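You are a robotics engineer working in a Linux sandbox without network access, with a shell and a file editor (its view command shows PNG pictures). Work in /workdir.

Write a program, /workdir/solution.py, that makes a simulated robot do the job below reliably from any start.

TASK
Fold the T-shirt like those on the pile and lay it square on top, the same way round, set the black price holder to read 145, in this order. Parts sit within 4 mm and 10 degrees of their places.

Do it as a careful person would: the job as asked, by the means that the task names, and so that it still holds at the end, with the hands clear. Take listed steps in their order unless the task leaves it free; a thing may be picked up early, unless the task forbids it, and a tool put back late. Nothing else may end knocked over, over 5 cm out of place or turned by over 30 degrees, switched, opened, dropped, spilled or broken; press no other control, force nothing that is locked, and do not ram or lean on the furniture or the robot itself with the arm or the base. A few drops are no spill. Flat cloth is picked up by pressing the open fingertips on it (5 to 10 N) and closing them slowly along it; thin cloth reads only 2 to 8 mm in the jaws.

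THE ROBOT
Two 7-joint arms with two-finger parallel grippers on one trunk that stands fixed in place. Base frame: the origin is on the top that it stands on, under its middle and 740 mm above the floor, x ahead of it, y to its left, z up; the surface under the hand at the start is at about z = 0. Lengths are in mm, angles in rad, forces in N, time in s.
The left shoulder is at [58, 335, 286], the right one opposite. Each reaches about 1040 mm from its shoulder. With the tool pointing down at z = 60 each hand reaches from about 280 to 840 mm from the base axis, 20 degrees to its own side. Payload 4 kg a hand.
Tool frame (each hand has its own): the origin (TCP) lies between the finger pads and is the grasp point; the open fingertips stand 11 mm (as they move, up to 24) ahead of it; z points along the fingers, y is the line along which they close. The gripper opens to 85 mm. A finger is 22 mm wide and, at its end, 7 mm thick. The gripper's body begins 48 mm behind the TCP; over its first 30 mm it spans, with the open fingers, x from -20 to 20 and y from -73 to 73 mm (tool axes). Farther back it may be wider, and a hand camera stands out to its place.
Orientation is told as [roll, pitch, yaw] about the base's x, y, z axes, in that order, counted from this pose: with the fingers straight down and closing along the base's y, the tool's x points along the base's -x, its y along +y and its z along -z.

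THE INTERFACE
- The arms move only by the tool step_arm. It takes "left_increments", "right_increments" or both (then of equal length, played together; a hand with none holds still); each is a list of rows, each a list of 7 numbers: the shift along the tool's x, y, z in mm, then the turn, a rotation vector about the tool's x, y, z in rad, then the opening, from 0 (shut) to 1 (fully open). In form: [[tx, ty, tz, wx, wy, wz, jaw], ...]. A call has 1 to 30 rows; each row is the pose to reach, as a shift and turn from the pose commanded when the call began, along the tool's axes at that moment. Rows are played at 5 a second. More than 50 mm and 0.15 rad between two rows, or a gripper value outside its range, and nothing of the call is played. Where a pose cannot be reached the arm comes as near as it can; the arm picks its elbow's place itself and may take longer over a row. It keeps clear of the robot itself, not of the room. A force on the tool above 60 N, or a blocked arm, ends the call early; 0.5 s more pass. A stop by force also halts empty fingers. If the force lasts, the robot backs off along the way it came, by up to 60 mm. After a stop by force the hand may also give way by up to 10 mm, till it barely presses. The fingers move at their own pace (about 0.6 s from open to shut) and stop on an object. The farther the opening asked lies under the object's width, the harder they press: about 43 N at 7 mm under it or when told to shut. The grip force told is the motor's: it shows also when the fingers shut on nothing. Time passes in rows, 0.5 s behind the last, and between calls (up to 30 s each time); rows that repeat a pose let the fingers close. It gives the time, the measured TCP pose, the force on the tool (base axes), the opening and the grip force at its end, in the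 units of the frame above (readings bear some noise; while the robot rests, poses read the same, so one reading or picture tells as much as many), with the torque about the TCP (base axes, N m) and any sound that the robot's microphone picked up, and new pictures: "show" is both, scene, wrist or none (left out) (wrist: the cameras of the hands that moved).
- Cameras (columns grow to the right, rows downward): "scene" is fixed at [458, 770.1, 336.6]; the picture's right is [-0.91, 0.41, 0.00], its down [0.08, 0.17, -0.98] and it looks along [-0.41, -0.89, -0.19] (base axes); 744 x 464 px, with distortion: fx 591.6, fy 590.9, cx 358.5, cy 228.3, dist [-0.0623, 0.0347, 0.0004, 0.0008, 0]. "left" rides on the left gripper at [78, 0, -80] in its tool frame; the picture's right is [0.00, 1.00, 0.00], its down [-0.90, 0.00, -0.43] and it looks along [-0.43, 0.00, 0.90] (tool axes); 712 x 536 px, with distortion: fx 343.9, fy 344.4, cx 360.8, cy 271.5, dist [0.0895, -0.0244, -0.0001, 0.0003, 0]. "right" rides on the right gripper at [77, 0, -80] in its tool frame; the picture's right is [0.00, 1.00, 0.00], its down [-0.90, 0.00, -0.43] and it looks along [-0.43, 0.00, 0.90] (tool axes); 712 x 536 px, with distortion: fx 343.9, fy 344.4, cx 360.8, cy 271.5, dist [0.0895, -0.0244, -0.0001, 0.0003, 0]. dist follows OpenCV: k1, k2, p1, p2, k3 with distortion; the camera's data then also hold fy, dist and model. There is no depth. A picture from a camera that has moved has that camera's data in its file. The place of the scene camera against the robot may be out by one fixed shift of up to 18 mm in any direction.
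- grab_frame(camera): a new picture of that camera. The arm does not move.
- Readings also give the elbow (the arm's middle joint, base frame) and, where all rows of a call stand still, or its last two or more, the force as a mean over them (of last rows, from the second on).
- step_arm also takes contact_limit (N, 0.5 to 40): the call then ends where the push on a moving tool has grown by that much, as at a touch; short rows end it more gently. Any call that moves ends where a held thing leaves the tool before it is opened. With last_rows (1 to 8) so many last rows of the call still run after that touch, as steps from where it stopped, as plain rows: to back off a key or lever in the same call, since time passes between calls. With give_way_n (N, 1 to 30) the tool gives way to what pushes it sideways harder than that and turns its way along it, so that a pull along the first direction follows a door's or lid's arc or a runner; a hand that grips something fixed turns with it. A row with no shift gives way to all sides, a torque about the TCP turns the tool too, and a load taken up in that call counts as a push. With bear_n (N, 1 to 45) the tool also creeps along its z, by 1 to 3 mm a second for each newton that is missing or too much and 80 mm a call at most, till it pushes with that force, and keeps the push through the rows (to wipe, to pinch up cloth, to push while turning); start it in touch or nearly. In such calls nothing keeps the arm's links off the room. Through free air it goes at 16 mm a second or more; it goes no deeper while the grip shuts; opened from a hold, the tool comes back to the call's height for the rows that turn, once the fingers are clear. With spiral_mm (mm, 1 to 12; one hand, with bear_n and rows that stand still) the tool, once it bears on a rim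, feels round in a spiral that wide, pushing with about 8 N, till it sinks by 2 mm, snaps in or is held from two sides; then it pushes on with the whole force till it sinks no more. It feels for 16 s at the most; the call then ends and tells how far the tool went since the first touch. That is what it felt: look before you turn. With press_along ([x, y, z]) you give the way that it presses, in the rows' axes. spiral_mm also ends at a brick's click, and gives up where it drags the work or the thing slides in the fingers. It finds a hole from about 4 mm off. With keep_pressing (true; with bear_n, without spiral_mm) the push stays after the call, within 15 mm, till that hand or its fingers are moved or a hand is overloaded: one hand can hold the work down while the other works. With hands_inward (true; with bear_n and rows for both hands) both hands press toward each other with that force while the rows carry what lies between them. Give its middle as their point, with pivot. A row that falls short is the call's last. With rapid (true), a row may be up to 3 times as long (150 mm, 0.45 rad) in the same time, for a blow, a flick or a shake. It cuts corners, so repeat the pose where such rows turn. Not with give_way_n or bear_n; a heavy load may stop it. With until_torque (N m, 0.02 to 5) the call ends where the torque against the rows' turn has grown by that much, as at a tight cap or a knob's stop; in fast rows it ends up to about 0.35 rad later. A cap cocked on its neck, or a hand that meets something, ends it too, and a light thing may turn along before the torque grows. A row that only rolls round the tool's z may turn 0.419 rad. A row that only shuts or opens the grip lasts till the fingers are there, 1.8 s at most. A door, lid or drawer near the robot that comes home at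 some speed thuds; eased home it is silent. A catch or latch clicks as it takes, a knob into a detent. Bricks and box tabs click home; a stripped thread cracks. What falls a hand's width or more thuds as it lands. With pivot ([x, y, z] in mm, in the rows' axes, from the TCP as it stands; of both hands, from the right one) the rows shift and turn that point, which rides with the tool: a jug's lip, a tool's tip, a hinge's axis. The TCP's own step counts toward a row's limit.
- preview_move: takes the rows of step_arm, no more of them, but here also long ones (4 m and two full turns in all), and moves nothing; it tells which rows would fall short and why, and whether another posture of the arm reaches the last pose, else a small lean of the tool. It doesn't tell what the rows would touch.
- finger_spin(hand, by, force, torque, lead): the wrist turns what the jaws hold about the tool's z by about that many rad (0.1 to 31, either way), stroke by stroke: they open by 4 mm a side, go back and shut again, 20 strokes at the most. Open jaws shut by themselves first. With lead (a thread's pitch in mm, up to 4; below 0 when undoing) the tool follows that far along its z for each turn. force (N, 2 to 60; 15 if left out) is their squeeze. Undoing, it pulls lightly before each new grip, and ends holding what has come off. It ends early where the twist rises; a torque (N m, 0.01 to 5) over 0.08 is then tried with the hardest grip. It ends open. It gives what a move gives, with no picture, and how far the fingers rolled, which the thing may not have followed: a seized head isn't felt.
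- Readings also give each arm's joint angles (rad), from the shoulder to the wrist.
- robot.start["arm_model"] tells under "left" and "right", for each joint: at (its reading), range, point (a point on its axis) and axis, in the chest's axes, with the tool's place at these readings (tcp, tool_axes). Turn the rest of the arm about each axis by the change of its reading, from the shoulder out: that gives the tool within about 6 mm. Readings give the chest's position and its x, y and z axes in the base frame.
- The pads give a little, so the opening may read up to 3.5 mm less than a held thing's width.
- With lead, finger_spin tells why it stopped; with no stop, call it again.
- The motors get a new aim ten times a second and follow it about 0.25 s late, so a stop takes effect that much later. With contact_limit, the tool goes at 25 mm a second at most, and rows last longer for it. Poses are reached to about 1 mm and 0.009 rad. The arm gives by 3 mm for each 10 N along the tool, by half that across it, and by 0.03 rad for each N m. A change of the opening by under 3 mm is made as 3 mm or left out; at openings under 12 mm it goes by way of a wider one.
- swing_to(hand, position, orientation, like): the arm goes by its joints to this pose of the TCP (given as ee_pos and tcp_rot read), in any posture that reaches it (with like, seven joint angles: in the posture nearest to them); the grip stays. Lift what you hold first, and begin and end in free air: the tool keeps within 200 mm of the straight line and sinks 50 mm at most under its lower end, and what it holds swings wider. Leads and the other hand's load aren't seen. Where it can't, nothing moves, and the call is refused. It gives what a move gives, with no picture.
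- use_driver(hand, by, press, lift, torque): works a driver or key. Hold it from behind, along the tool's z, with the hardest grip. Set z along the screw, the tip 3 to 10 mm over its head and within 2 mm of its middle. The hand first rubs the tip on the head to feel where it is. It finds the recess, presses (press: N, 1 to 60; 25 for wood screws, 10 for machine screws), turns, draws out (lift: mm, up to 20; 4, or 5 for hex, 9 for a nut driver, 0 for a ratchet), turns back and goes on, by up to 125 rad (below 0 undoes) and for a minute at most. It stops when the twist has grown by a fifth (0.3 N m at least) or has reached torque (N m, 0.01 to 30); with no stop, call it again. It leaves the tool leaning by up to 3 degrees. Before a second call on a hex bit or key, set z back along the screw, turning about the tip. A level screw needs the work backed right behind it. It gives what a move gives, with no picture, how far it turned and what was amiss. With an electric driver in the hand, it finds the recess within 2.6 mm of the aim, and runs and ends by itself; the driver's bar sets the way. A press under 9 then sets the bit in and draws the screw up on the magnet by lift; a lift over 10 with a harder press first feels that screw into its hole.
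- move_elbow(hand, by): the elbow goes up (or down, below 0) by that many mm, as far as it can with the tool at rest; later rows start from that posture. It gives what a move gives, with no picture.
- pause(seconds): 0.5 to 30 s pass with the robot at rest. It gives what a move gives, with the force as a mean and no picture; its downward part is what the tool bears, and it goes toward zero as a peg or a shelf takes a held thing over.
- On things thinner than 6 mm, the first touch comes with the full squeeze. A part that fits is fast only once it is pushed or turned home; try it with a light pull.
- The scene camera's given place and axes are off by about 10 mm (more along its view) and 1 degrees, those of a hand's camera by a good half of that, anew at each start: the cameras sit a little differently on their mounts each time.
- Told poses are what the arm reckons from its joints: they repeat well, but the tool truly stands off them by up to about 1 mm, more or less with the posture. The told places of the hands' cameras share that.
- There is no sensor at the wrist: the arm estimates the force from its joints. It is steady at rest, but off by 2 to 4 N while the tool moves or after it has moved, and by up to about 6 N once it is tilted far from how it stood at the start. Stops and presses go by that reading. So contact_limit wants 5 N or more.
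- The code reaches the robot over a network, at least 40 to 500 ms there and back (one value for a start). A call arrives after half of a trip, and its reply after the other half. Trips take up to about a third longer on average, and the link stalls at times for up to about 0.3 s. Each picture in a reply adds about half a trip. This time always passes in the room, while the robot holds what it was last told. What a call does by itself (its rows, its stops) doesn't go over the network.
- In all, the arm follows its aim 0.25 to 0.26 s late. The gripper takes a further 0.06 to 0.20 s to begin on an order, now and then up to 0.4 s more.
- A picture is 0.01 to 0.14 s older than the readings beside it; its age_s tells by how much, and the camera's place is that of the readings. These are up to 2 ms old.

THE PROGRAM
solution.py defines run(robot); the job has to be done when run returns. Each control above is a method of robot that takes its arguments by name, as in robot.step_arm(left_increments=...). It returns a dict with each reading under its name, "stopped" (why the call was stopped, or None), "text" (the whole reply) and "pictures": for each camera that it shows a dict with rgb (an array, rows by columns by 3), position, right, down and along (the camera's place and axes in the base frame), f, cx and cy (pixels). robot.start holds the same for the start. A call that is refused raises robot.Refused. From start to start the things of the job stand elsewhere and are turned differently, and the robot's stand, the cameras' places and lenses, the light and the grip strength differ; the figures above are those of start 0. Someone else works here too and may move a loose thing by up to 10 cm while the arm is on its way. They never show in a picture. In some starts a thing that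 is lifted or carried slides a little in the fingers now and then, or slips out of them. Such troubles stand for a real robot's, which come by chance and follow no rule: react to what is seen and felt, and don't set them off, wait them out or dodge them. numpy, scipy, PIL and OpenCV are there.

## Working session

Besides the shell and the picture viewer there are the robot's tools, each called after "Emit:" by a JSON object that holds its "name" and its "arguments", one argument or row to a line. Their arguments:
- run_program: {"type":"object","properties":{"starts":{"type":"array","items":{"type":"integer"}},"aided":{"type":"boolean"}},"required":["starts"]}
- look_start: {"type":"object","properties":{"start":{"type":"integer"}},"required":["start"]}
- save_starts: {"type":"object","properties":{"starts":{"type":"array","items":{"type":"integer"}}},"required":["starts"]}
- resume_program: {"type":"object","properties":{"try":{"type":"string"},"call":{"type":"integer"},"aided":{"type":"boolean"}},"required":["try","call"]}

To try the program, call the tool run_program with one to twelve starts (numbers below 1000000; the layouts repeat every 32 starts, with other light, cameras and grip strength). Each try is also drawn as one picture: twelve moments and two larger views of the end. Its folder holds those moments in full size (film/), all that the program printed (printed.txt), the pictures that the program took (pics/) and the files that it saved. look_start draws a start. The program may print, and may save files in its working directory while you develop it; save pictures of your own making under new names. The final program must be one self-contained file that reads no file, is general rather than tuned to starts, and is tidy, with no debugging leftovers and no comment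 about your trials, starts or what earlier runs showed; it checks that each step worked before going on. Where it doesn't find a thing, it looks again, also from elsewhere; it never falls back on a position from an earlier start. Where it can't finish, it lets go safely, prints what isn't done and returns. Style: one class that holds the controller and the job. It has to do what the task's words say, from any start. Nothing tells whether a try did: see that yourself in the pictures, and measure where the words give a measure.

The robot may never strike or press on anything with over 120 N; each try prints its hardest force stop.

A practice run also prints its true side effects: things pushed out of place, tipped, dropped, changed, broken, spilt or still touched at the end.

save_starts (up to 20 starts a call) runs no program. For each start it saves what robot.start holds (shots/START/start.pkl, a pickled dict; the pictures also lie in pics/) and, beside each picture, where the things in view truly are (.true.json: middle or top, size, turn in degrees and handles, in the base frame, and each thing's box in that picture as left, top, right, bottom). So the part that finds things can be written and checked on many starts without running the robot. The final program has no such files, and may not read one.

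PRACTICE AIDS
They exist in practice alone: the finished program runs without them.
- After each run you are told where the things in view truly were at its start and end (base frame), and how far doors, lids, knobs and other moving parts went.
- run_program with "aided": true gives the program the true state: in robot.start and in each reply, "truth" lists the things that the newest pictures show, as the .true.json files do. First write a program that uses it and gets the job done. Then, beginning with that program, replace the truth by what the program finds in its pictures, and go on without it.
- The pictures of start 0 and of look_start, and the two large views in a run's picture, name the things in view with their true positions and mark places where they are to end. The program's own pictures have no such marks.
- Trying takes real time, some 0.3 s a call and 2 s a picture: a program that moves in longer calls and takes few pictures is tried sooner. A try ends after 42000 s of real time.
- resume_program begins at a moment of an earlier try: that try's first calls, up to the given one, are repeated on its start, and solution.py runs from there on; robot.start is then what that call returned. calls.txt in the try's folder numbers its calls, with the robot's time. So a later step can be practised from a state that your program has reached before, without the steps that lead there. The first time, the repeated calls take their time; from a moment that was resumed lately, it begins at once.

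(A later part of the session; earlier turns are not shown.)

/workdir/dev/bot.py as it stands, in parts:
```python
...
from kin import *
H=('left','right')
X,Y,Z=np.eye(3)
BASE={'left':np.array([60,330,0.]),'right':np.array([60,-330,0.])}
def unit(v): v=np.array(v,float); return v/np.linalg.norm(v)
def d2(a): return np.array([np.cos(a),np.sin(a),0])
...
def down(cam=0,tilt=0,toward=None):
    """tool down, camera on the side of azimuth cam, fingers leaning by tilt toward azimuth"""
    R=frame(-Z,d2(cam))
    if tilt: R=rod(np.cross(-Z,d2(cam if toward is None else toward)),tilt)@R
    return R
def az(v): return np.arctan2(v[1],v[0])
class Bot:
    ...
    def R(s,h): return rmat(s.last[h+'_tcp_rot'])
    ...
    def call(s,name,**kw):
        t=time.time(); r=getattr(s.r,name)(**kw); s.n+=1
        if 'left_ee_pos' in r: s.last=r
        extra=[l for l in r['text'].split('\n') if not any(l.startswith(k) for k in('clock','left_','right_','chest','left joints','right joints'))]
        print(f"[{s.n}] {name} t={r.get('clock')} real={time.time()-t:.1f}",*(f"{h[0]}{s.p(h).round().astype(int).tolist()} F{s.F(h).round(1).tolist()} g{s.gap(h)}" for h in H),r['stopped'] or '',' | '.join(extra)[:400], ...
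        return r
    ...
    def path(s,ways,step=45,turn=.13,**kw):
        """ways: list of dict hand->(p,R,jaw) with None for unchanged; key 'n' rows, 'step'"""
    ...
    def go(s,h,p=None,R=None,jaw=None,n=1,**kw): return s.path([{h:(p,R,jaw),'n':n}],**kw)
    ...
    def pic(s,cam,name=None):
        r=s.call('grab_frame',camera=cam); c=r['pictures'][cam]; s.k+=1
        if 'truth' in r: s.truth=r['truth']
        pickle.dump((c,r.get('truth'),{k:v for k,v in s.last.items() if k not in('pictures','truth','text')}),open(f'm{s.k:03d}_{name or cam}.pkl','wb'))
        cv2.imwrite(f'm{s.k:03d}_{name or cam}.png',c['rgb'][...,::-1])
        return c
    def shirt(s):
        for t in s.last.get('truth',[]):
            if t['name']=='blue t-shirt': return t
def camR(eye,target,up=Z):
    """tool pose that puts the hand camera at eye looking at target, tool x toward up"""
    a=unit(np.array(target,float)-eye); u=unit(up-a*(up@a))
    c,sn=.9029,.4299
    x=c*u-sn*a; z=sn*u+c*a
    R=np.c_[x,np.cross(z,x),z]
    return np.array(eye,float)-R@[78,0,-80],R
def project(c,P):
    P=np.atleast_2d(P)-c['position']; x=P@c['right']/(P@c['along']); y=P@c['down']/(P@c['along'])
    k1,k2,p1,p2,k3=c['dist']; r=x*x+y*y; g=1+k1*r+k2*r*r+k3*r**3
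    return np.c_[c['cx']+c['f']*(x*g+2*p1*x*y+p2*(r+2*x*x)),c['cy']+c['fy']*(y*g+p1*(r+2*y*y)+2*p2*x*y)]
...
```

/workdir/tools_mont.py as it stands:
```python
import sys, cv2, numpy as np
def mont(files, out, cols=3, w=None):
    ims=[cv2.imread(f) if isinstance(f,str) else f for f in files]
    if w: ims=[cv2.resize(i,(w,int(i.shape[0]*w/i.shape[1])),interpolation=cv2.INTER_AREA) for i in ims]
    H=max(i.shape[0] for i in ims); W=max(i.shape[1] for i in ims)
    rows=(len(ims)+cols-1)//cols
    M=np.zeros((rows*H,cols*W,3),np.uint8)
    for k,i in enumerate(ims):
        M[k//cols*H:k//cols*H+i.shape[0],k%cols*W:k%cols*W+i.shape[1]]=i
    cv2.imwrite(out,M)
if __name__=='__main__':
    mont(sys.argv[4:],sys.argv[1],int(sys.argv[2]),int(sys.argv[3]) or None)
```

Emit:
{"name": "run_program", "arguments": {
  "starts": [13,8,9],
  "aided": true
}}

```text
start 13: the program ran to its end; ended at 40 s after 11 calls; force stops 0; side effects: kid tee is still touched; picture: runs/008_start13/film.png
truly, at the start (base frame, mm): blue t-shirt middle [300.0, -197.0, 32.0], its own corners (two of the hem, then the upper outer ends) [[304.0, -276.0, 1.0], [295.0, -204.0, 1.0], [398.0, -148.0, 1.0], [223.0, -252.0, 1.0]], the middle of its top edge [322.0, -113.0, 5.0], 20% lying open; price holder middle [375.0, -474.0, 17.0], turned 162.0 degrees; number tile middle [474.0, -526.0, 35.0], turned 92.0 degrees; number tile middle [415.0, -568.0, 35.0], turned 92.0 degrees; number tile middle [477.0, -605.0, 35.0], turned 92.0 degrees; facecloth middle [154.0, -730.0, 24.0], its own corners [[175.0, -798.0, 18.0], [119.0, -743.0, 3.0], [85.0, -780.0, 9.0], [270.0, -663.0, 13.0]], 21% lying open; folded t-shirt middle [328.0, 106.0, 58.0], turned 88.0 degrees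; folded t-shirt middle [332.0, 105.0, 37.0], turned 89.0 degrees; folded t-shirt middle [324.0, 112.0, 16.0], turned 87.0 degrees; shirt board middle [327.0, 107.0, 3.0], turned 88.0 degrees; number board middle [400.0, -568.0, 8.0], turned 92.0 degrees; blue narrow plug middle [-127.0, -577.0, 12.0], turned 90.0 degrees; first lead board middle [-106.0, -530.0, 3.0], turned 90.0 degrees
truly, at the end (base frame, mm): blue t-shirt middle [398.0, -17.0, 218.0], its own corners (two of the hem, then the upper outer ends) [[333.0, -24.0, 7.0], [415.0, -41.0, 158.0], [421.0, -35.0, 478.0], [433.0, -42.0, 19.0]], the middle of its top edge [341.0, -31.0, 250.0], 9% lying open; price holder middle [375.0, -474.0, 17.0], turned 162.0 degrees; number tile middle [474.0, -526.0, 35.0], turned 92.0 degrees; number tile middle [415.0, -568.0, 35.0], turned 92.0 degrees; number tile middle [477.0, -605.0, 35.0], turned 92.0 degrees
1798770526.68911
[1] swing_to t=7.1 real=4.7 l[380, 100, 300] F[-1.8, -0.2, -0.8] g85.3 r[172, -662, 313] F[0.0, 0.1, -0.4] g85.3  
[2] swing_to t=14.9 real=5.5 l[380, 100, 300] F[-1.8, -0.2, -0.7] g85.3 r[330, -400, 300] F[-0.1, -0.3, -1.7] g85.3  
[3] step_arm t=17.9 real=4.9 l[400, -147, 32] F[0.9, -1.8, 0.2] g38.5 r[330, -400, 300] F[-0.1, -0.3, -1.8] g85.3  
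[4] step_arm t=19.4 real=11.8 l[399, -148, 29] F[2.1, -0.8, 3.6] g38.7 r[330, -400, 300] F[-0.2, -0.1, -1.7] g85.3  
[5] step_arm t=25.1 real=62.7 l[397, -149, 25] F[0.0, 2.0, 7.3] g2.9 r[330, -400, 300] F[-0.1, -0.3, -1.7] g85.3  
[6] step_arm t=28.0 real=27.3 l[397, -149, 25] F[-0.1, 1.9, 7.6] g2.9 r[242, -259, 210] F[-1.0, -0.2, -1.3] g38.5  right hand out of reach, approached as far as the arm can: row 10 (row 10: joint 4 at its end (1 is at the shoulder); short by 20.0 mm and 0.122 rad)
[7] step_arm t=31.1 real=31.8 l[397, -149, 25] F[-0.1, 1.9, 7.1] g2.9 r[245, -258, 205] F[-0.5, 0.8, -0.9] g38.5  
[8] step_arm t=32.5 real=14.6 l[397, -149, 25] F[-0.1, 2.0, 7.4] g2.9 r[246, -258, 205] F[0.0, 0.5, -0.7] g0.0  
[9] grab_frame t=None real=3.8 l[397, -149, 25] F[-0.1, 2.0, 7.4] g2.9 r[246, -258, 205] F[0.0, 0.5, -0.7] g0.0  taken
[10] step_arm t=39.0 real=64.2 l[402, -2, 496] F[-1.1, 0.4, -1.3] g2.9 r[397, -401, 500] F[-0.8, -1.7, -2.0] g0.0  
[11] grab_frame t=None real=3.8 l[402, -2, 496] F[-1.1, 0.4, -1.3] g2.9 r[397, -401, 500] F[-0.8, -1.7, -2.0] g0.0  taken
{'name': 'blue t-shirt', 'centre': [403.0, -13.0, 219.0], 'corners': [[420.0, -62.0, 87.0], [463.0, 1.0, 64.0], [374.0, 62.0, 113.0], [337.0, -45.0, 32.0]], 'top_z': 492.0, 'own_corners': [[341.0, -36.0, 9.0], [424.0, -31.0, 158.0], [422.0, -33.0, 479.0], [447.0, -27.0, 19.0]], 'lies_open': 0.09, 'neck': [349.0, -35.0, 248.0]}
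1798770761.8559294

start 8: the program ran to its end; ended at 38 s after 11 calls; force stops 0; side effects: kid tee is still touched; picture: runs/008_start8/film.png
truly, at the start (base frame, mm): blue t-shirt middle [318.0, -203.0, 32.0], its own corners (two of the hem, then the upper outer ends) [[314.0, -124.0, 1.0], [323.0, -196.0, 1.0], [220.0, -252.0, 1.0], [395.0, -148.0, 1.0]], the middle of its top edge [296.0, -287.0, 5.0], 20% lying open; price holder middle [272.0, -499.0, 18.0], turned -148.0 degrees; number tile middle [425.0, -520.0, 35.0], turned 91.0 degrees; number tile middle [366.0, -561.0, 35.0], turned 91.0 degrees; number tile middle [427.0, -600.0, 35.0], turned 91.0 degrees; number board middle [351.0, -561.0, 8.0], turned 91.0 degrees; folded t-shirt middle [358.0, 62.0, 58.0], turned 76.0 degrees; folded t-shirt middle [361.0, 61.0, 37.0], turned 77.0 degrees; folded t-shirt middle [356.0, 71.0, 16.0], turned 75.0 degrees; shirt board middle [357.0, 64.0, 3.0], turned 76.0 degrees; facecloth middle [154.0, -730.0, 24.0], its own corners [[175.0, -798.0, 18.0], [119.0, -743.0, 3.0], [86.0, -780.0, 9.0], [270.0, -663.0, 13.0]], 21% lying open
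truly, at the end (base frame, mm): blue t-shirt middle [397.0, -37.0, 295.0], its own corners (two of the hem, then the upper outer ends) [[459.0, -14.0, 209.0], [341.0, -57.0, 68.0], [440.0, -38.0, 116.0], [403.0, -19.0, 472.0]], the middle of its top edge [383.0, -98.0, 329.0], 13% lying open; price holder middle [272.0, -499.0, 18.0], turned -148.0 degrees; number tile middle [425.0, -520.0, 35.0], turned 91.0 degrees; number tile middle [366.0, -561.0, 35.0], turned 91.0 degrees; number tile middle [427.0, -600.0, 35.0], turned 91.0 degrees; folded t-shirt middle [358.0, 62.0, 58.0], turned 76.0 degrees
1798770526.1516902
[1] swing_to t=6.8 real=4.4 l[380, 100, 300] F[-0.3, -2.2, -0.6] g85.1 r[435, -614, 306] F[-0.1, -0.2, 0.1] g85.1  
[2] swing_to t=16.1 real=6.4 l[380, 100, 300] F[-0.2, -2.2, -0.6] g85.1 r[330, -400, 300] F[-0.4, -0.5, 0.2] g85.1  
[3] step_arm t=19.3 real=7.8 l[395, -149, 33] F[-0.1, -1.7, 0.0] g38.4 r[330, -400, 300] F[-0.4, -0.5, 0.2] g85.1  
[4] step_arm t=20.7 real=12.7 l[394, -151, 31] F[0.5, 0.7, 6.0] g38.9 r[330, -400, 300] F[-0.4, -0.4, 0.2] g85.1  
[5] step_arm t=23.4 real=36.4 l[392, -153, 27] F[-0.7, -0.7, 7.9] g4.8 r[330, -400, 300] F[-0.4, -0.5, 0.3] g85.1  
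[6] step_arm t=28.4 real=85.7 l[392, -153, 27] F[-0.8, -0.6, 7.8] g4.8 r[239, -259, 209] F[0.8, -0.6, 0.5] g38.0  right hand out of reach, approached as far as the arm can: row 12 (row 12: joint 4 at its end (1 is at the shoulder); short by 19.0 mm and 0.122 rad)
[7] step_arm t=29.6 real=22.2 l[392, -153, 27] F[-0.7, -0.6, 7.8] g4.8 r[240, -259, 208] F[-0.7, -0.9, -0.7] g38.0  right hand out of reach, approached as far as the arm can: row 2 (row 2: joint 4 at its end (1 is at the shoulder); short by 0.0 mm and 0.0 rad)
[8] step_arm t=31.1 real=24.4 l[392, -153, 27] F[-0.7, -0.6, 7.8] g4.8 r[241, -259, 208] F[-0.1, 0.4, -0.4] g0.0  
[9] grab_frame t=None real=8.9 l[392, -153, 27] F[-0.7, -0.6, 7.8] g4.8 r[241, -259, 208] F[-0.1, 0.4, -0.4] g0.0  taken
[10] step_arm t=37.9 real=87.4 l[401, -2, 496] F[-0.9, 0.0, -0.4] g4.8 r[401, -398, 499] F[1.6, -1.0, 1.3] g0.0  
[11] grab_frame t=None real=4.3 l[401, -2, 496] F[-0.9, 0.0, -0.4] g4.8 r[401, -398, 499] F[1.6, -1.0, 1.3] g0.0  taken
{'name': 'blue t-shirt', 'centre': [396.0, -33.0, 295.0], 'corners': [[393.0, -125.0, 281.0], [467.0, -48.0, 166.0], [416.0, 40.0, 190.0], [304.0, 1.0, 130.0]], 'top_z': 503.0, 'own_corners': [[458.0, -7.0, 208.0], [338.0, -52.0, 68.0], [440.0, -27.0, 116.0], [403.0, -19.0, 472.0]], 'lies_open': 0.13, 'neck': [384.0, -95.0, 328.0]}
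1798770826.9466636

start 9: the program ran to its end; ended at 39 s after 11 calls; force stops 0; side effects: kid tee is still touched; picture: runs/008_start9/film.png
truly, at the start (base frame, mm): blue t-shirt middle [300.0, -197.0, 32.0], its own corners (two of the hem, then the upper outer ends) [[304.0, -276.0, 1.0], [295.0, -204.0, 1.0], [398.0, -148.0, 1.0], [223.0, -252.0, 1.0]], the middle of its top edge [322.0, -113.0, 5.0], 20% lying open; price holder middle [283.0, -529.0, 17.0], turned -147.0 degrees; number tile middle [463.0, -514.0, 35.0], turned 87.0 degrees; number tile middle [401.0, -551.0, 35.0], turned 87.0 degrees; number tile middle [459.0, -594.0, 35.0], turned 87.0 degrees; folded t-shirt middle [383.0, 67.0, 58.0], turned 108.0 degrees; folded t-shirt middle [387.0, 67.0, 37.0], turned 109.0 degrees; number board middle [386.0, -550.0, 8.0], turned 87.0 degrees; folded t-shirt middle [377.0, 68.0, 16.0], turned 107.0 degrees; shirt board middle [382.0, 68.0, 3.0], turned 108.0 degrees
truly, at the end (base frame, mm): blue t-shirt middle [388.0, -32.0, 230.0], its own corners (two of the hem, then the upper outer ends) [[414.0, -92.0, 23.0], [438.0, -25.0, 171.0], [400.0, -16.0, 479.0], [334.0, -66.0, 46.0]], the middle of its top edge [436.0, -53.0, 244.0], 9% lying open; price holder middle [283.0, -529.0, 17.0], turned -147.0 degrees; number tile middle [463.0, -514.0, 35.0], turned 87.0 degrees; number tile middle [401.0, -551.0, 35.0], turned 87.0 degrees; number tile middle [459.0, -594.0, 35.0], turned 87.0 degrees; folded t-shirt middle [383.0, 67.0, 58.0], turned 108.0 degrees
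1798770526.9512928
[1] swing_to t=6.8 real=4.8 l[380, 100, 300] F[-2.4, -1.0, 0.8] g85.2 r[436, -548, 359] F[0.1, 0.1, -0.2] g85.2  
[2] swing_to t=16.1 real=6.3 l[380, 100, 300] F[-2.5, -1.0, 0.7] g85.2 r[330, -400, 300] F[-0.2, 0.5, 3.1] g85.2  
[3] step_arm t=19.6 real=11.6 l[398, -148, 34] F[-3.3, -0.1, 1.3] g38.1 r[330, -400, 300] F[-0.2, 0.5, 3.0] g85.2  
[4] step_arm t=20.8 real=10.1 l[397, -150, 30] F[-1.8, 0.9, 6.1] g38.4 r[330, -400, 300] F[-0.2, 0.5, 3.1] g85.2  
[5] step_arm t=26.4 real=64.6 l[395, -152, 27] F[-1.2, 0.0, 7.2] g3.7 r[330, -400, 300] F[-0.2, 0.5, 3.0] g85.2  
[6] step_arm t=29.0 real=31.0 l[395, -152, 27] F[-1.2, 0.0, 7.2] g3.7 r[241, -259, 209] F[-0.7, 2.0, 0.5] g38.4  right hand out of reach, approached as far as the arm can: row 10 (row 10: joint 4 at its end (1 is at the shoulder); short by 18.0 mm and 0.105 rad)
[7] step_arm t=31.1 real=26.9 l[395, -152, 27] F[-1.2, 0.0, 7.1] g3.7 r[242, -258, 206] F[0.9, 1.3, 0.4] g38.4  
[8] step_arm t=32.1 real=14.1 l[395, -151, 27] F[-1.2, 0.0, 7.2] g3.7 r[242, -258, 207] F[1.1, 1.5, -0.1] g0.0  
[9] grab_frame t=None real=2.0 l[395, -151, 27] F[-1.2, 0.0, 7.2] g3.7 r[242, -258, 207] F[1.1, 1.5, -0.1] g0.0  taken
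[10] step_arm t=38.8 real=69.1 l[400, -2, 496] F[1.2, 0.9, -0.4] g3.1 r[400, -402, 499] F[0.4, 1.0, 0.2] g0.0  
[11] grab_frame t=None real=1.6 l[400, -2, 496] F[1.2, 0.9, -0.4] g3.1 r[400, -402, 499] F[0.4, 1.0, 0.2] g0.0  taken
{'name': 'blue t-shirt', 'centre': [388.0, -31.0, 229.0], 'corners': [[423.0, -100.0, 46.0], [453.0, -23.0, 201.0], [367.0, 13.0, 442.0], [306.0, -61.0, 54.0]], 'top_z': 490.0, 'own_corners': [[413.0, -92.0, 23.0], [438.0, -25.0, 171.0], [400.0, -16.0, 479.0], [335.0, -66.0, 46.0]], 'lies_open': 0.09, 'neck': [435.0, -53.0, 244.0]}
1798770769.174375
```

```bash
cd /workdir; python3 tools_mont.py view/a.jpg 2 0 runs/008_start{8,9}/m*.png
```

```text
(no output)
```

View /workdir/view/a.jpg

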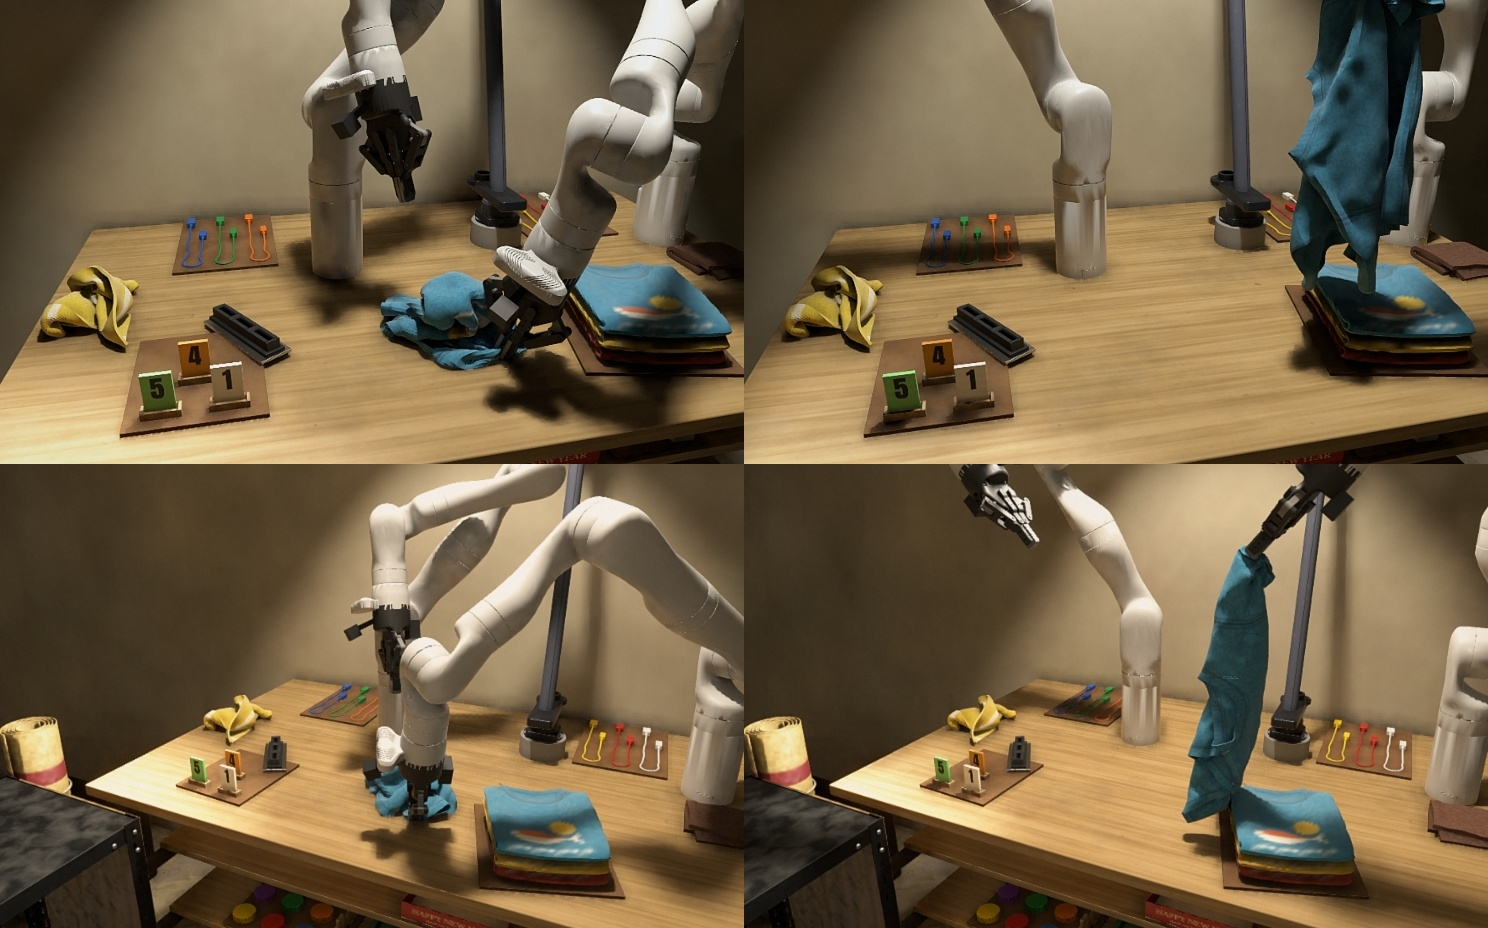

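```bash
cd /workdir; python3 - <<'E'
s=open('dev/bot.py').read()
s=s.replace("H=('left','right')","H=('left','right')\nimport builtins\ndef log(*a,**k):\n    with open('log.txt','a') as f: builtins.print(*a,file=f)")
s=s.replace("        print(f\"[{s.n}]","        log(f\"[{s.n}]")
s=s.replace("""    def shirt(s):
        for t in s.last.get('truth',[]):
            if t['name']=='blue t-shirt': return t""","""    def shirt(s):
        for t in s.last.get('truth',[]):
            if t['name']=='blue t-shirt': return t
    def own(s):
        t=s.shirt(); log('own',t['own_corners'],'neck',t['neck'],'open',t['lies_open'],'top',t['top_z']); return np.array(t['own_corners']+[t['neck']])
    def pinch(s,h,p,R,jaw=.45,z=0,f=7):
        p=np.array([p[0],p[1],z])
        s.path([{h:(p+Z*130,R,jaw)},{h:(p-R[:,2]*30,)}])
        s.go(h,n=2,bear_n=f)
        s.path([{h:(None,None,0),'n':1}],bear_n=f)""")
open('dev/bot.py','w').write(s)
E
cat > dev/exp.py <<'E'
from bot import *
def run(robot):
    b=Bot(robot)
    b.path([{'left':([420,-230,520],),'right':([400,-520,380],down(.3,.2),1)},{'left':([420,-260,430],)},{'left':([380,-50,200],),'step':30}])
    b.pic('scene'); b.pic('right'); c=b.own()
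    u=unit((b.p('left')-c[3])*[1,1,0])
    b.pinch('right',c[3]+u*12,down(az(u)-np.pi/2))
    b.path([{'left':([400,-40,450],down(-1.57,.6)),'right':([400,-400,450],down(.3,.6,1.57))},{'left':([400,10,450],),'right':([400,-420,450],)}])
    b.pic('scene'); b.own()
E
```

```text
(no output)
```

Emit:
{"name": "resume_program", "arguments": {
  "try": "runs/008_start9",
  "call": 11,
  "aided": true
}}

```text
start 9: the program ran to its end; ended at 54 s after 8 calls; force stops 0; side effects: kid tee is still touched; picture: runs/009_start9/film.png
truly, at the start (base frame, mm): blue t-shirt middle [300.0, -197.0, 32.0], its own corners (two of the hem, then the upper outer ends) [[304.0, -276.0, 1.0], [295.0, -204.0, 1.0], [398.0, -148.0, 1.0], [223.0, -252.0, 1.0]], the middle of its top edge [322.0, -113.0, 5.0], 20% lying open; price holder middle [283.0, -529.0, 17.0], turned -147.0 degrees; number tile middle [463.0, -514.0, 35.0], turned 87.0 degrees; number tile middle [401.0, -551.0, 35.0], turned 87.0 degrees; number tile middle [459.0, -594.0, 35.0], turned 87.0 degrees; folded t-shirt middle [383.0, 67.0, 58.0], turned 108.0 degrees; folded t-shirt middle [387.0, 67.0, 37.0], turned 109.0 degrees; number board middle [386.0, -550.0, 8.0], turned 87.0 degrees; folded t-shirt middle [377.0, 68.0, 16.0], turned 107.0 degrees; shirt board middle [382.0, 68.0, 3.0], turned 108.0 degrees
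truly, at the end (base frame, mm): blue t-shirt middle [396.0, -367.0, 264.0], its own corners (two of the hem, then the upper outer ends) [[403.0, -372.0, 184.0], [390.0, -313.0, 50.0], [354.0, -287.0, 93.0], [406.0, -404.0, 355.0]], the middle of its top edge [351.0, -437.0, 301.0], 13% lying open; price holder middle [283.0, -529.0, 17.0], turned -147.0 degrees; number tile middle [463.0, -514.0, 35.0], turned 87.0 degrees; number tile middle [401.0, -551.0, 35.0], turned 87.0 degrees; number tile middle [459.0, -594.0, 35.0], turned 87.0 degrees; folded t-shirt middle [383.0, 67.0, 58.0], turned 108.0 degrees; folded t-shirt middle [387.0, 67.0, 37.0], turned 109.0 degrees; folded t-shirt middle [377.0, 68.0, 16.0], turned 107.0 degrees
```

```bash
cd /workdir; cat runs/009_start9/log.txt | cut -c1-260; python3 tools_mont.py view/a.jpg 3 600 runs/009_start9/m*.png
```

```text
[1] step_arm t=44.8 real=45.7 l[380, -50, 200] F[1.3, -1.3, 1.0] g3.1 r[400, -520, 380] F[1.1, 0.6, 1.5] g85.2  
[2] grab_frame t=None real=1.6 l[380, -50, 200] F[1.3, -1.3, 1.0] g3.1 r[400, -520, 380] F[1.1, 0.6, 1.5] g85.2  taken
[3] grab_frame t=None real=2.1 l[380, -50, 200] F[1.3, -1.3, 1.0] g3.1 r[400, -520, 380] F[1.1, 0.6, 1.5] g85.2  taken
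own [[370.0, -213.0, 2.0], [387.0, -221.0, 44.0], [380.0, -64.0, 183.0], [463.0, -258.0, 1.0]] neck [329.0, -159.0, 15.0] open 0.23 top 194.0
[4] step_arm t=48.0 real=23.8 l[380, -51, 200] F[1.1, -1.5, 1.1] g3.1 r[458, -246, 32] F[0.6, 0.8, 9.1] g38.4  
[5] step_arm t=49.0 real=12.4 l[380, -51, 200] F[1.1, -1.5, 1.1] g3.1 r[457, -246, 32] F[1.0, 1.1, 6.9] g38.1  
[6] step_arm t=50.2 real=18.7 l[380, -51, 200] F[1.2, -1.5, 1.1] g3.1 r[458, -245, 34] F[1.1, -0.4, 8.0] g5.9  
[7] step_arm t=53.6 real=64.1 l[400, 11, 450] F[1.3, -1.6, -0.2] g0.0 r[400, -421, 448] F[-0.3, 0.9, 0.1] g5.3 stopped in row 12 (left hand): the held thing left the tool; the commanded pose is now the measured one stopped in row 12 (left hand): the held thing
[8] grab_frame t=None real=5.1 l[400, 11, 450] F[1.3, -1.6, -0.2] g0.0 r[400, -421, 448] F[-0.3, 0.9, 0.1] g5.3  taken
own [[429.0, -468.0, 195.0], [431.0, -506.0, 57.0], [341.0, -404.0, 85.0], [412.0, -409.0, 356.0]] neck [330.0, -456.0, 320.0] open 0.14 top 442.0
```

View /workdir/view/a.jpg

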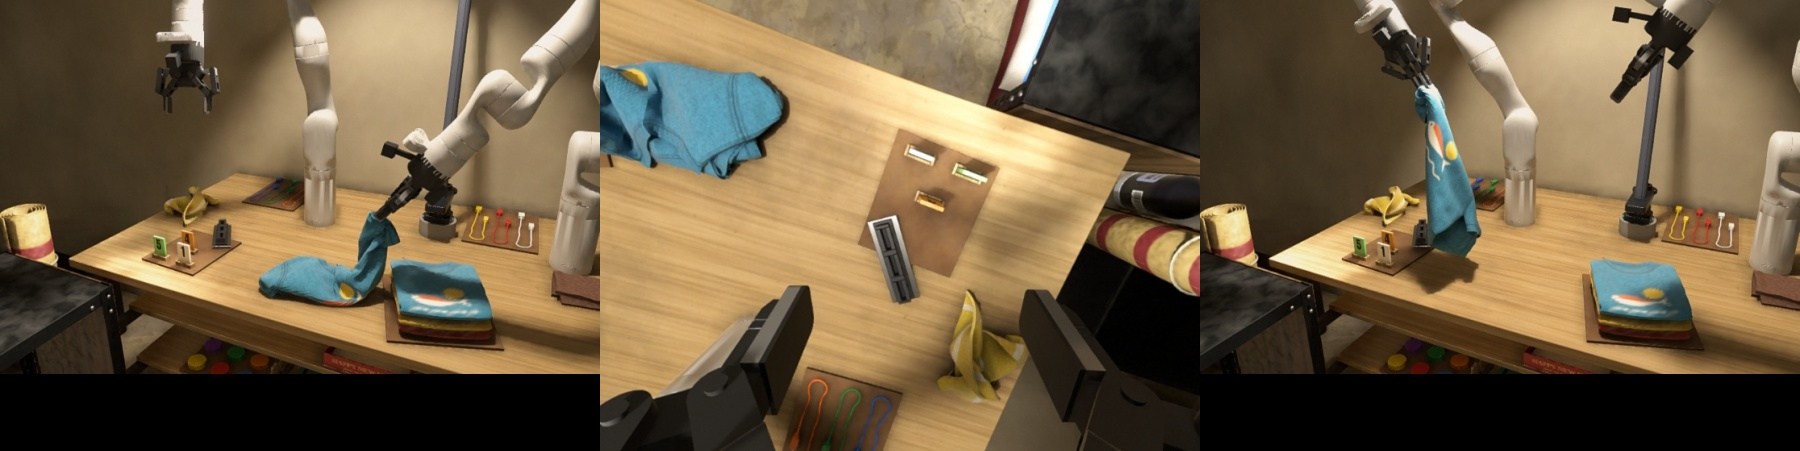

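```bash
cd /workdir; tail -4 runs/009_start9/calls.txt; cat >> dev/bot.py <<'E'
def ortho(c,z=0,x0=50,x1=650,y0=-600,y1=200,s=1.):
    """rows: x (down = +x), cols: y"""
    xs=np.arange(x0,x1,s); ys=np.arange(y0,y1,s); XX,YY=np.meshgrid(xs,ys,indexing='ij')
    uv=project(c,np.c_[XX.ravel(),YY.ravel(),np.full(XX.size,z)]).astype(np.float32).reshape(len(xs),len(ys),2)
    return cv2.remap(c['rgb'],uv[...,0],uv[...,1],cv2.INTER_LINEAR)
E
cat > dev/exp.py <<'E'
from bot import *
def run(robot):
    b=Bot(robot)
    b.path([{'left':([420,-90,450],down(-1.57,.6)),'right':([420,-370,450],down(.3,.6,1.57))}])
    b.path([{'left':([420,-30,450],),'right':([420,-430,450],),'n':12}],contact_limit=5)
    b.pic('scene'); b.own()
    l,r=b.p('left'),b.p('right'); l[1]-=5; r[1]+=5
    P=lambda p,x,z:[x,p[1],z]
    b.path([{'left':(P(l,560,430),),'right':(P(r,560,430),)},{'left':(P(l,560,340),),'right':(P(r,560,340),)},{'left':(P(l,210,60),down(-1.57,.3)),'right':(P(r,210,60),down(.3,.4,-2.6)),'step':30}])
    b.path([{'left':(None,None,.6),'right':(None,None,.6)},{'left':(P(l,210,200),),'right':(P(r,260,250),)},{'left':([400,100,400],None,1),'right':([330,-220,430],down(.1,.44),1)}])
    b.pic('scene'); c=b.pic('right'); b.own()
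    cv2.imwrite('ortho.png',ortho(c)[...,::-1])
E
```

```text
16 49.0 s step_arm
17 50.2 s step_arm
18 53.6 s step_arm
19 53.8 s grab_frame
```

Emit:
{"name": "resume_program", "arguments": {
  "try": "runs/009_start9",
  "call": 17,
  "aided": true
}}

```text
start 9: the program ran to its end; ended at 66 s after 7 calls; force stops 0; side effects: none; picture: runs/010_start9/film.png
truly, at the start (base frame, mm): blue t-shirt middle [300.0, -197.0, 32.0], its own corners (two of the hem, then the upper outer ends) [[304.0, -276.0, 1.0], [295.0, -204.0, 1.0], [398.0, -148.0, 1.0], [223.0, -252.0, 1.0]], the middle of its top edge [322.0, -113.0, 5.0], 20% lying open; price holder middle [283.0, -529.0, 17.0], turned -147.0 degrees; number tile middle [463.0, -514.0, 35.0], turned 87.0 degrees; number tile middle [401.0, -551.0, 35.0], turned 87.0 degrees; number tile middle [459.0, -594.0, 35.0], turned 87.0 degrees; folded t-shirt middle [383.0, 67.0, 58.0], turned 108.0 degrees; folded t-shirt middle [387.0, 67.0, 37.0], turned 109.0 degrees; number board middle [386.0, -550.0, 8.0], turned 87.0 degrees; folded t-shirt middle [377.0, 68.0, 16.0], turned 107.0 degrees; shirt board middle [382.0, 68.0, 3.0], turned 108.0 degrees
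truly, at the end (base frame, mm): blue t-shirt middle [244.0, -318.0, 10.0], its own corners (two of the hem, then the upper outer ends) [[402.0, -465.0, 8.0], [426.0, -160.0, 3.0], [226.0, -139.0, 16.0], [232.0, -445.0, 8.0]], the middle of its top edge [131.0, -324.0, 3.0], 60% lying open; price holder middle [283.0, -529.0, 17.0], turned -147.0 degrees; number tile middle [463.0, -514.0, 35.0], turned 87.0 degrees; number tile middle [401.0, -551.0, 35.0], turned 87.0 degrees; number tile middle [459.0, -594.0, 35.0], turned 87.0 degrees; folded t-shirt middle [383.0, 67.0, 58.0], turned 108.0 degrees; folded t-shirt middle [387.0, 67.0, 37.0], turned 109.0 degrees; folded t-shirt middle [377.0, 68.0, 16.0], turned 107.0 degrees; shirt board middle [382.0, 68.0, 3.0], turned 108.0 degrees
```

```bash
cd /workdir; cat runs/010_start9/log.txt | cut -c1-330; python3 tools_mont.py view/a.jpg 2 0 runs/010_start9/m*.png runs/010_start9/ortho.png
```

```text
[1] step_arm t=53.1 real=54.0 l[420, -89, 449] F[0.8, -0.7, -1.2] g3.1 r[421, -372, 447] F[0.9, 0.6, 0.2] g5.6  
[2] step_arm t=55.9 real=46.9 l[420, -44, 451] F[-0.2, -2.8, 0.6] g3.1 r[421, -418, 450] F[2.8, 1.9, 0.5] g5.6 stopped in row 11 (right hand): the force on the tool changed by as much as was asked; the commanded pose now lies on the row's line, as far along as the tool got stopped in row 11 (right hand): the force on the tool ch
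[3] grab_frame t=None real=2.1 l[420, -44, 451] F[-0.2, -2.8, 0.6] g3.1 r[421, -418, 450] F[2.8, 1.9, 0.5] g5.6  taken
own [[460.0, -387.0, 192.0], [413.0, -140.0, 140.0], [420.0, -56.0, 432.0], [427.0, -388.0, 362.0]] neck [354.0, -280.0, 388.0] open 0.21 top 444.0
[4] step_arm t=61.0 real=79.9 l[210, -50, 61] F[0.2, -5.1, 0.7] g3.1 r[208, -411, 61] F[0.8, 6.1, 1.0] g5.3  
[5] step_arm t=65.4 real=23.7 l[400, 100, 400] F[1.5, -0.1, 1.4] g85.2 r[330, -219, 429] F[-1.2, -0.8, 0.1] g85.2  
[6] grab_frame t=None real=0.7 l[400, 100, 400] F[1.5, -0.1, 1.4] g85.2 r[330, -219, 429] F[-1.2, -0.8, 0.1] g85.2  taken
[7] grab_frame t=None real=0.6 l[400, 100, 400] F[1.5, -0.1, 1.4] g85.2 r[330, -219, 429] F[-1.2, -0.8, 0.1] g85.2  taken
own [[402.0, -465.0, 8.0], [426.0, -160.0, 3.0], [226.0, -139.0, 16.0], [232.0, -445.0, 8.0]] neck [131.0, -324.0, 3.0] open 0.6 top 46.0
```

View /workdir/view/a.jpg

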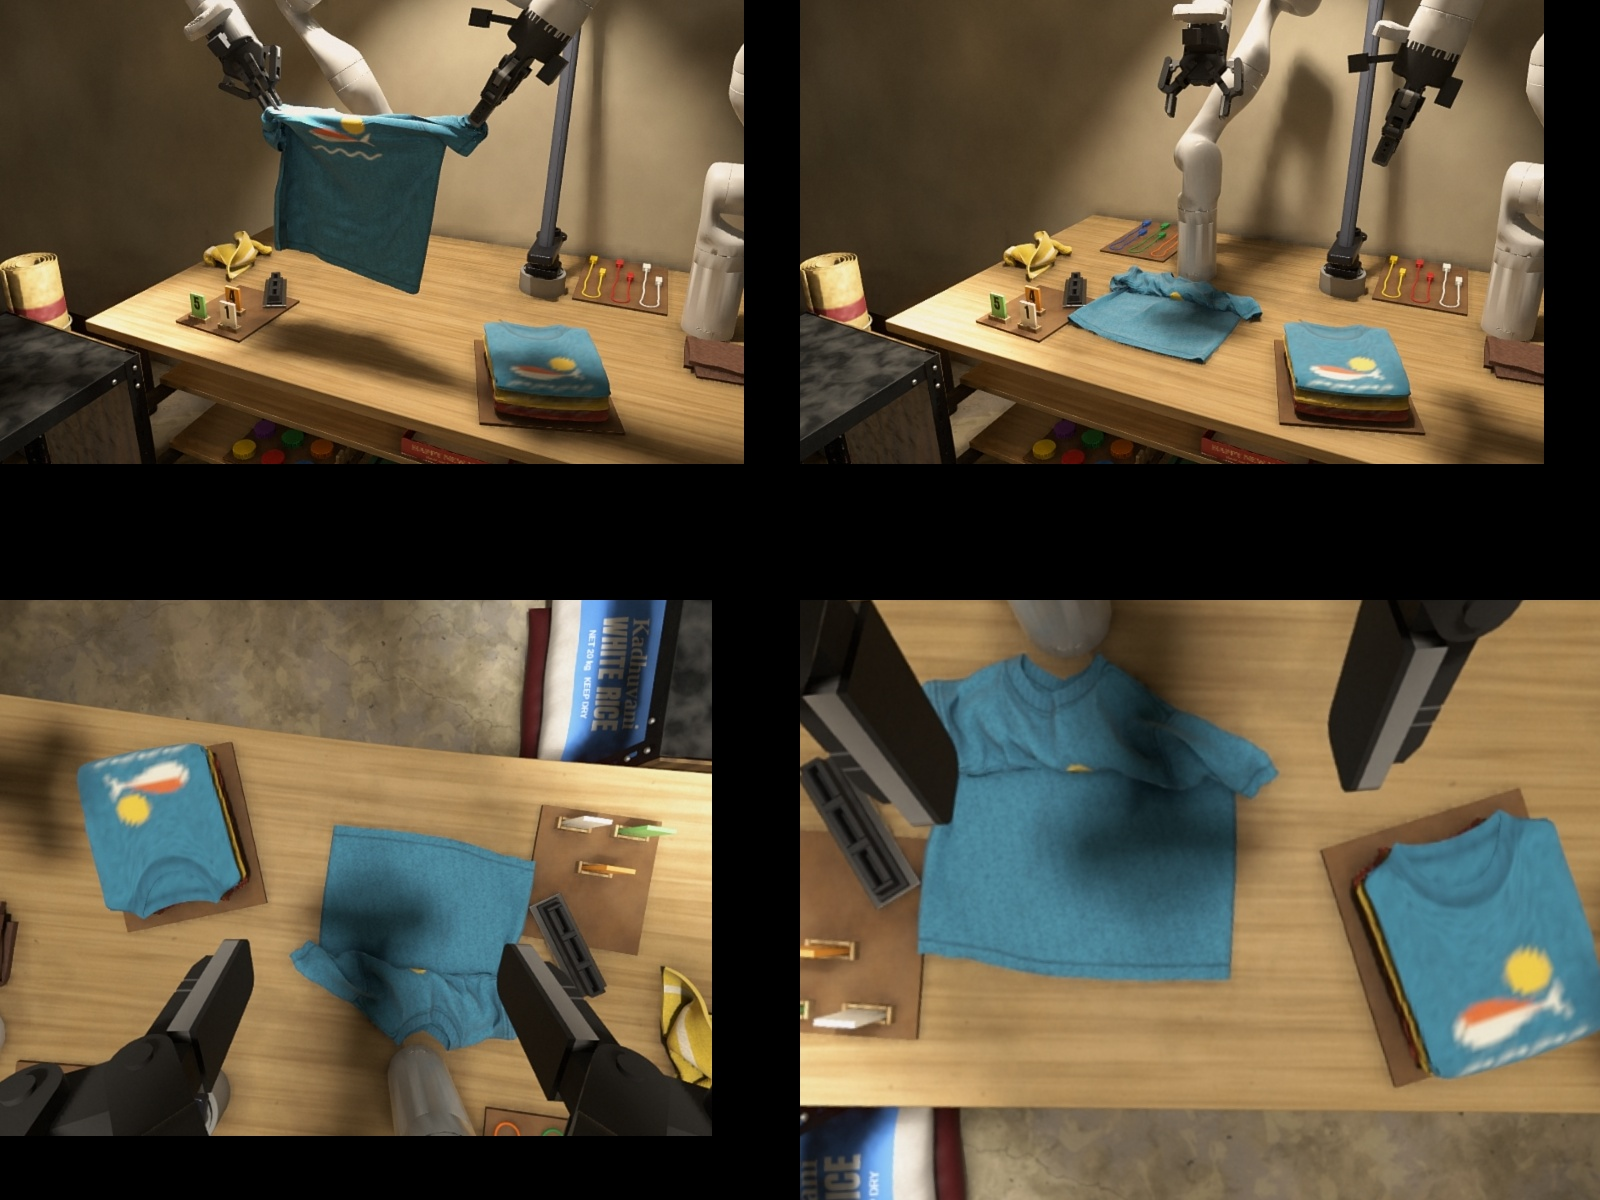

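```bash
cd /workdir; cat > dev/exp.py <<'E'
from bot import *
def run(robot):
    b=Bot(robot); b.pic('scene'); c=b.own()
    b.go('right',[400,-420,300],down(1.57))
    b.pinch('right',c[0]+[-22,20,0],down(1.57),z=3)
    b.pinch('left',c[1]+[-12,-16,0],down(-1.57))
    b.path([{'left':([400,-130,150],),'right':([400,-400,150],)}]); b.pic('left'); b.pic('right')
    b.path([{'left':([330,-95,460],down(-1.57,.3)),'right':([330,-365,460],down(1.57,.3))}])
    b.pic('scene'); b.own()
    P=lambda x,z,**k:dict(left=([x,-95,z],),right=([x,-365,z],),**k)
    b.path([P(190,450,step=25),P(190,450,n=3)]); b.pic('scene'); b.own()
    b.path([P(170,390,step=25),P(530,40,step=30)])
    b.path([{'left':(None,None,.6),'right':(None,None,.6)},P(530,150),{'left':([400,100,400],None,1),'right':([380,-230,430],down(.1,.44),1)}])
    b.pic('scene'); c=b.pic('right'); b.own()
    cv2.imwrite('ortho.png',ortho(c)[...,::-1])
E
```

```text
(no output)
```

Emit:
{"name": "resume_program", "arguments": {
  "try": "runs/010_start9",
  "call": 24,
  "aided": true
}}

```text
start 9: the program ran to its end; ended at 95 s after 19 calls; force stops 0; side effects: none; picture: runs/011_start9/film.png
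truly, at the start (base frame, mm): blue t-shirt middle [300.0, -197.0, 32.0], its own corners (two of the hem, then the upper outer ends) [[304.0, -276.0, 1.0], [295.0, -204.0, 1.0], [398.0, -148.0, 1.0], [223.0, -252.0, 1.0]], the middle of its top edge [322.0, -113.0, 5.0], 20% lying open; price holder middle [283.0, -529.0, 17.0], turned -147.0 degrees; number tile middle [463.0, -514.0, 35.0], turned 87.0 degrees; number tile middle [401.0, -551.0, 35.0], turned 87.0 degrees; number tile middle [459.0, -594.0, 35.0], turned 87.0 degrees; folded t-shirt middle [383.0, 67.0, 58.0], turned 108.0 degrees; folded t-shirt middle [387.0, 67.0, 37.0], turned 109.0 degrees; number board middle [386.0, -550.0, 8.0], turned 87.0 degrees; folded t-shirt middle [377.0, 68.0, 16.0], turned 107.0 degrees; shirt board middle [382.0, 68.0, 3.0], turned 108.0 degrees
truly, at the end (base frame, mm): blue t-shirt middle [335.0, -241.0, 8.0], its own corners (two of the hem, then the upper outer ends) [[532.0, -390.0, 2.0], [553.0, -84.0, 6.0], [239.0, -42.0, 5.0], [241.0, -412.0, 1.0]], the middle of its top edge [209.0, -265.0, 3.0], 83% lying open; price holder middle [283.0, -529.0, 17.0], turned -147.0 degrees; number tile middle [463.0, -514.0, 35.0], turned 87.0 degrees; number tile middle [401.0, -551.0, 35.0], turned 87.0 degrees; number tile middle [459.0, -594.0, 35.0], turned 87.0 degrees; folded t-shirt middle [383.0, 67.0, 58.0], turned 108.0 degrees; folded t-shirt middle [387.0, 67.0, 37.0], turned 109.0 degrees; folded t-shirt middle [377.0, 68.0, 16.0], turned 107.0 degrees; shirt board middle [382.0, 68.0, 3.0], turned 108.0 degrees
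```

```bash
cd /workdir; cat runs/011_start9/log.txt | cut -c1-170; python3 tools_mont.py view/a.jpg 3 640 runs/011_start9/m00[2-6]*.png runs/011_start9/ortho.png
```

```text
[1] grab_frame t=None real=1.1 l[400, 100, 399] F[1.4, -0.1, 1.4] g85.2 r[330, -219, 428] F[-1.2, -0.8, 0.1] g85.2  taken
own [[402.0, -465.0, 8.0], [426.0, -160.0, 3.0], [226.0, -139.0, 16.0], [232.0, -445.0, 8.0]] neck [131.0, -324.0, 3.0] open 0.6 top 46.0
[2] step_arm t=69.1 real=2.2 l[400, 100, 399] F[1.5, -0.1, 1.4] g85.2 r[401, -421, 300] F[0.0, 1.1, 1.0] g85.2  
[3] step_arm t=71.1 real=5.3 l[400, 100, 399] F[1.4, -0.1, 1.5] g85.2 r[381, -444, 33] F[-1.1, 1.3, 2.4] g38.8  
[4] step_arm t=72.1 real=11.6 l[400, 100, 399] F[1.3, -0.1, 1.3] g85.2 r[381, -444, 31] F[-0.1, 1.4, 2.4] g38.8  
[5] step_arm t=73.9 real=22.6 l[400, 100, 399] F[1.4, -0.1, 1.3] g85.2 r[381, -445, 28] F[-0.7, 1.7, 6.5] g2.5  
[6] step_arm t=76.9 real=30.2 l[414, -177, 30] F[-1.5, -1.6, -2.0] g38.1 r[381, -445, 28] F[-0.7, 1.5, 6.3] g2.5  
[7] step_arm t=77.8 real=8.2 l[414, -177, 25] F[-0.5, -1.1, 2.8] g38.1 r[381, -445, 28] F[-0.7, 1.5, 6.3] g2.5  
[8] step_arm t=79.4 real=19.3 l[414, -179, 26] F[-3.1, -0.9, 6.2] g2.8 r[381, -445, 28] F[-0.7, 1.5, 6.3] g2.5  
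[9] step_arm t=80.8 real=15.5 l[401, -128, 145] F[-2.2, -0.3, -0.1] g2.8 r[400, -399, 148] F[-0.2, 1.1, 2.4] g2.5  
[10] grab_frame t=None real=1.9 l[401, -128, 145] F[-2.2, -0.3, -0.1] g2.8 r[400, -399, 148] F[-0.2, 1.1, 2.4] g2.5  taken
[11] grab_frame t=None real=2.1 l[401, -128, 145] F[-2.2, -0.3, -0.1] g2.8 r[400, -399, 148] F[-0.2, 1.1, 2.4] g2.5  taken
[12] step_arm t=83.2 real=22.4 l[329, -95, 460] F[0.1, 0.9, -2.3] g2.8 r[330, -366, 461] F[1.4, 0.8, -1.4] g2.5  
[13] grab_frame t=None real=1.8 l[329, -95, 460] F[0.1, 0.9, -2.3] g2.8 r[330, -366, 461] F[1.4, 0.8, -1.4] g2.5  taken
own [[341.0, -384.0, 427.0], [329.0, -90.0, 436.0], [309.0, -47.0, 137.0], [322.0, -437.0, 116.0]] neck [374.0, -259.0, 41.0] open 0.15 top 454.0
[14] step_arm t=85.7 real=22.5 l[190, -96, 449] F[0.4, 0.5, 1.0] g2.8 r[190, -364, 450] F[2.0, 1.8, -1.1] g2.5  
[15] grab_frame t=None real=1.4 l[190, -96, 449] F[0.4, 0.5, 1.0] g2.8 r[190, -364, 450] F[2.0, 1.8, -1.1] g2.5  taken
own [[202.0, -382.0, 416.0], [191.0, -91.0, 426.0], [213.0, -53.0, 124.0], [182.0, -403.0, 96.0]] neck [228.0, -257.0, 28.0] open 0.15 top 444.0
[16] step_arm t=90.6 real=49.9 l[532, -95, 42] F[0.8, -0.4, 0.4] g2.8 r[530, -366, 40] F[0.0, 1.7, 1.7] g2.5  
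[17] step_arm t=95.2 real=15.0 l[399, 101, 399] F[-1.5, -0.6, -0.6] g82.8 r[381, -229, 430] F[-0.8, 1.5, 1.2] g85.2  
[18] grab_frame t=None real=0.9 l[399, 101, 399] F[-1.5, -0.6, -0.6] g82.8 r[381, -229, 430] F[-0.8, 1.5, 1.2] g85.2  taken
[19] grab_frame t=None real=0.7 l[399, 101, 399] F[-1.5, -0.6, -0.6] g82.8 r[381, -229, 430] F[-0.8, 1.5, 1.2] g85.2  taken
own [[532.0, -390.0, 2.0], [553.0, -84.0, 6.0], [239.0, -42.0, 5.0], [241.0, -412.0, 1.0]] neck [209.0, -265.0, 3.0] open 0.83 top 41.0
```

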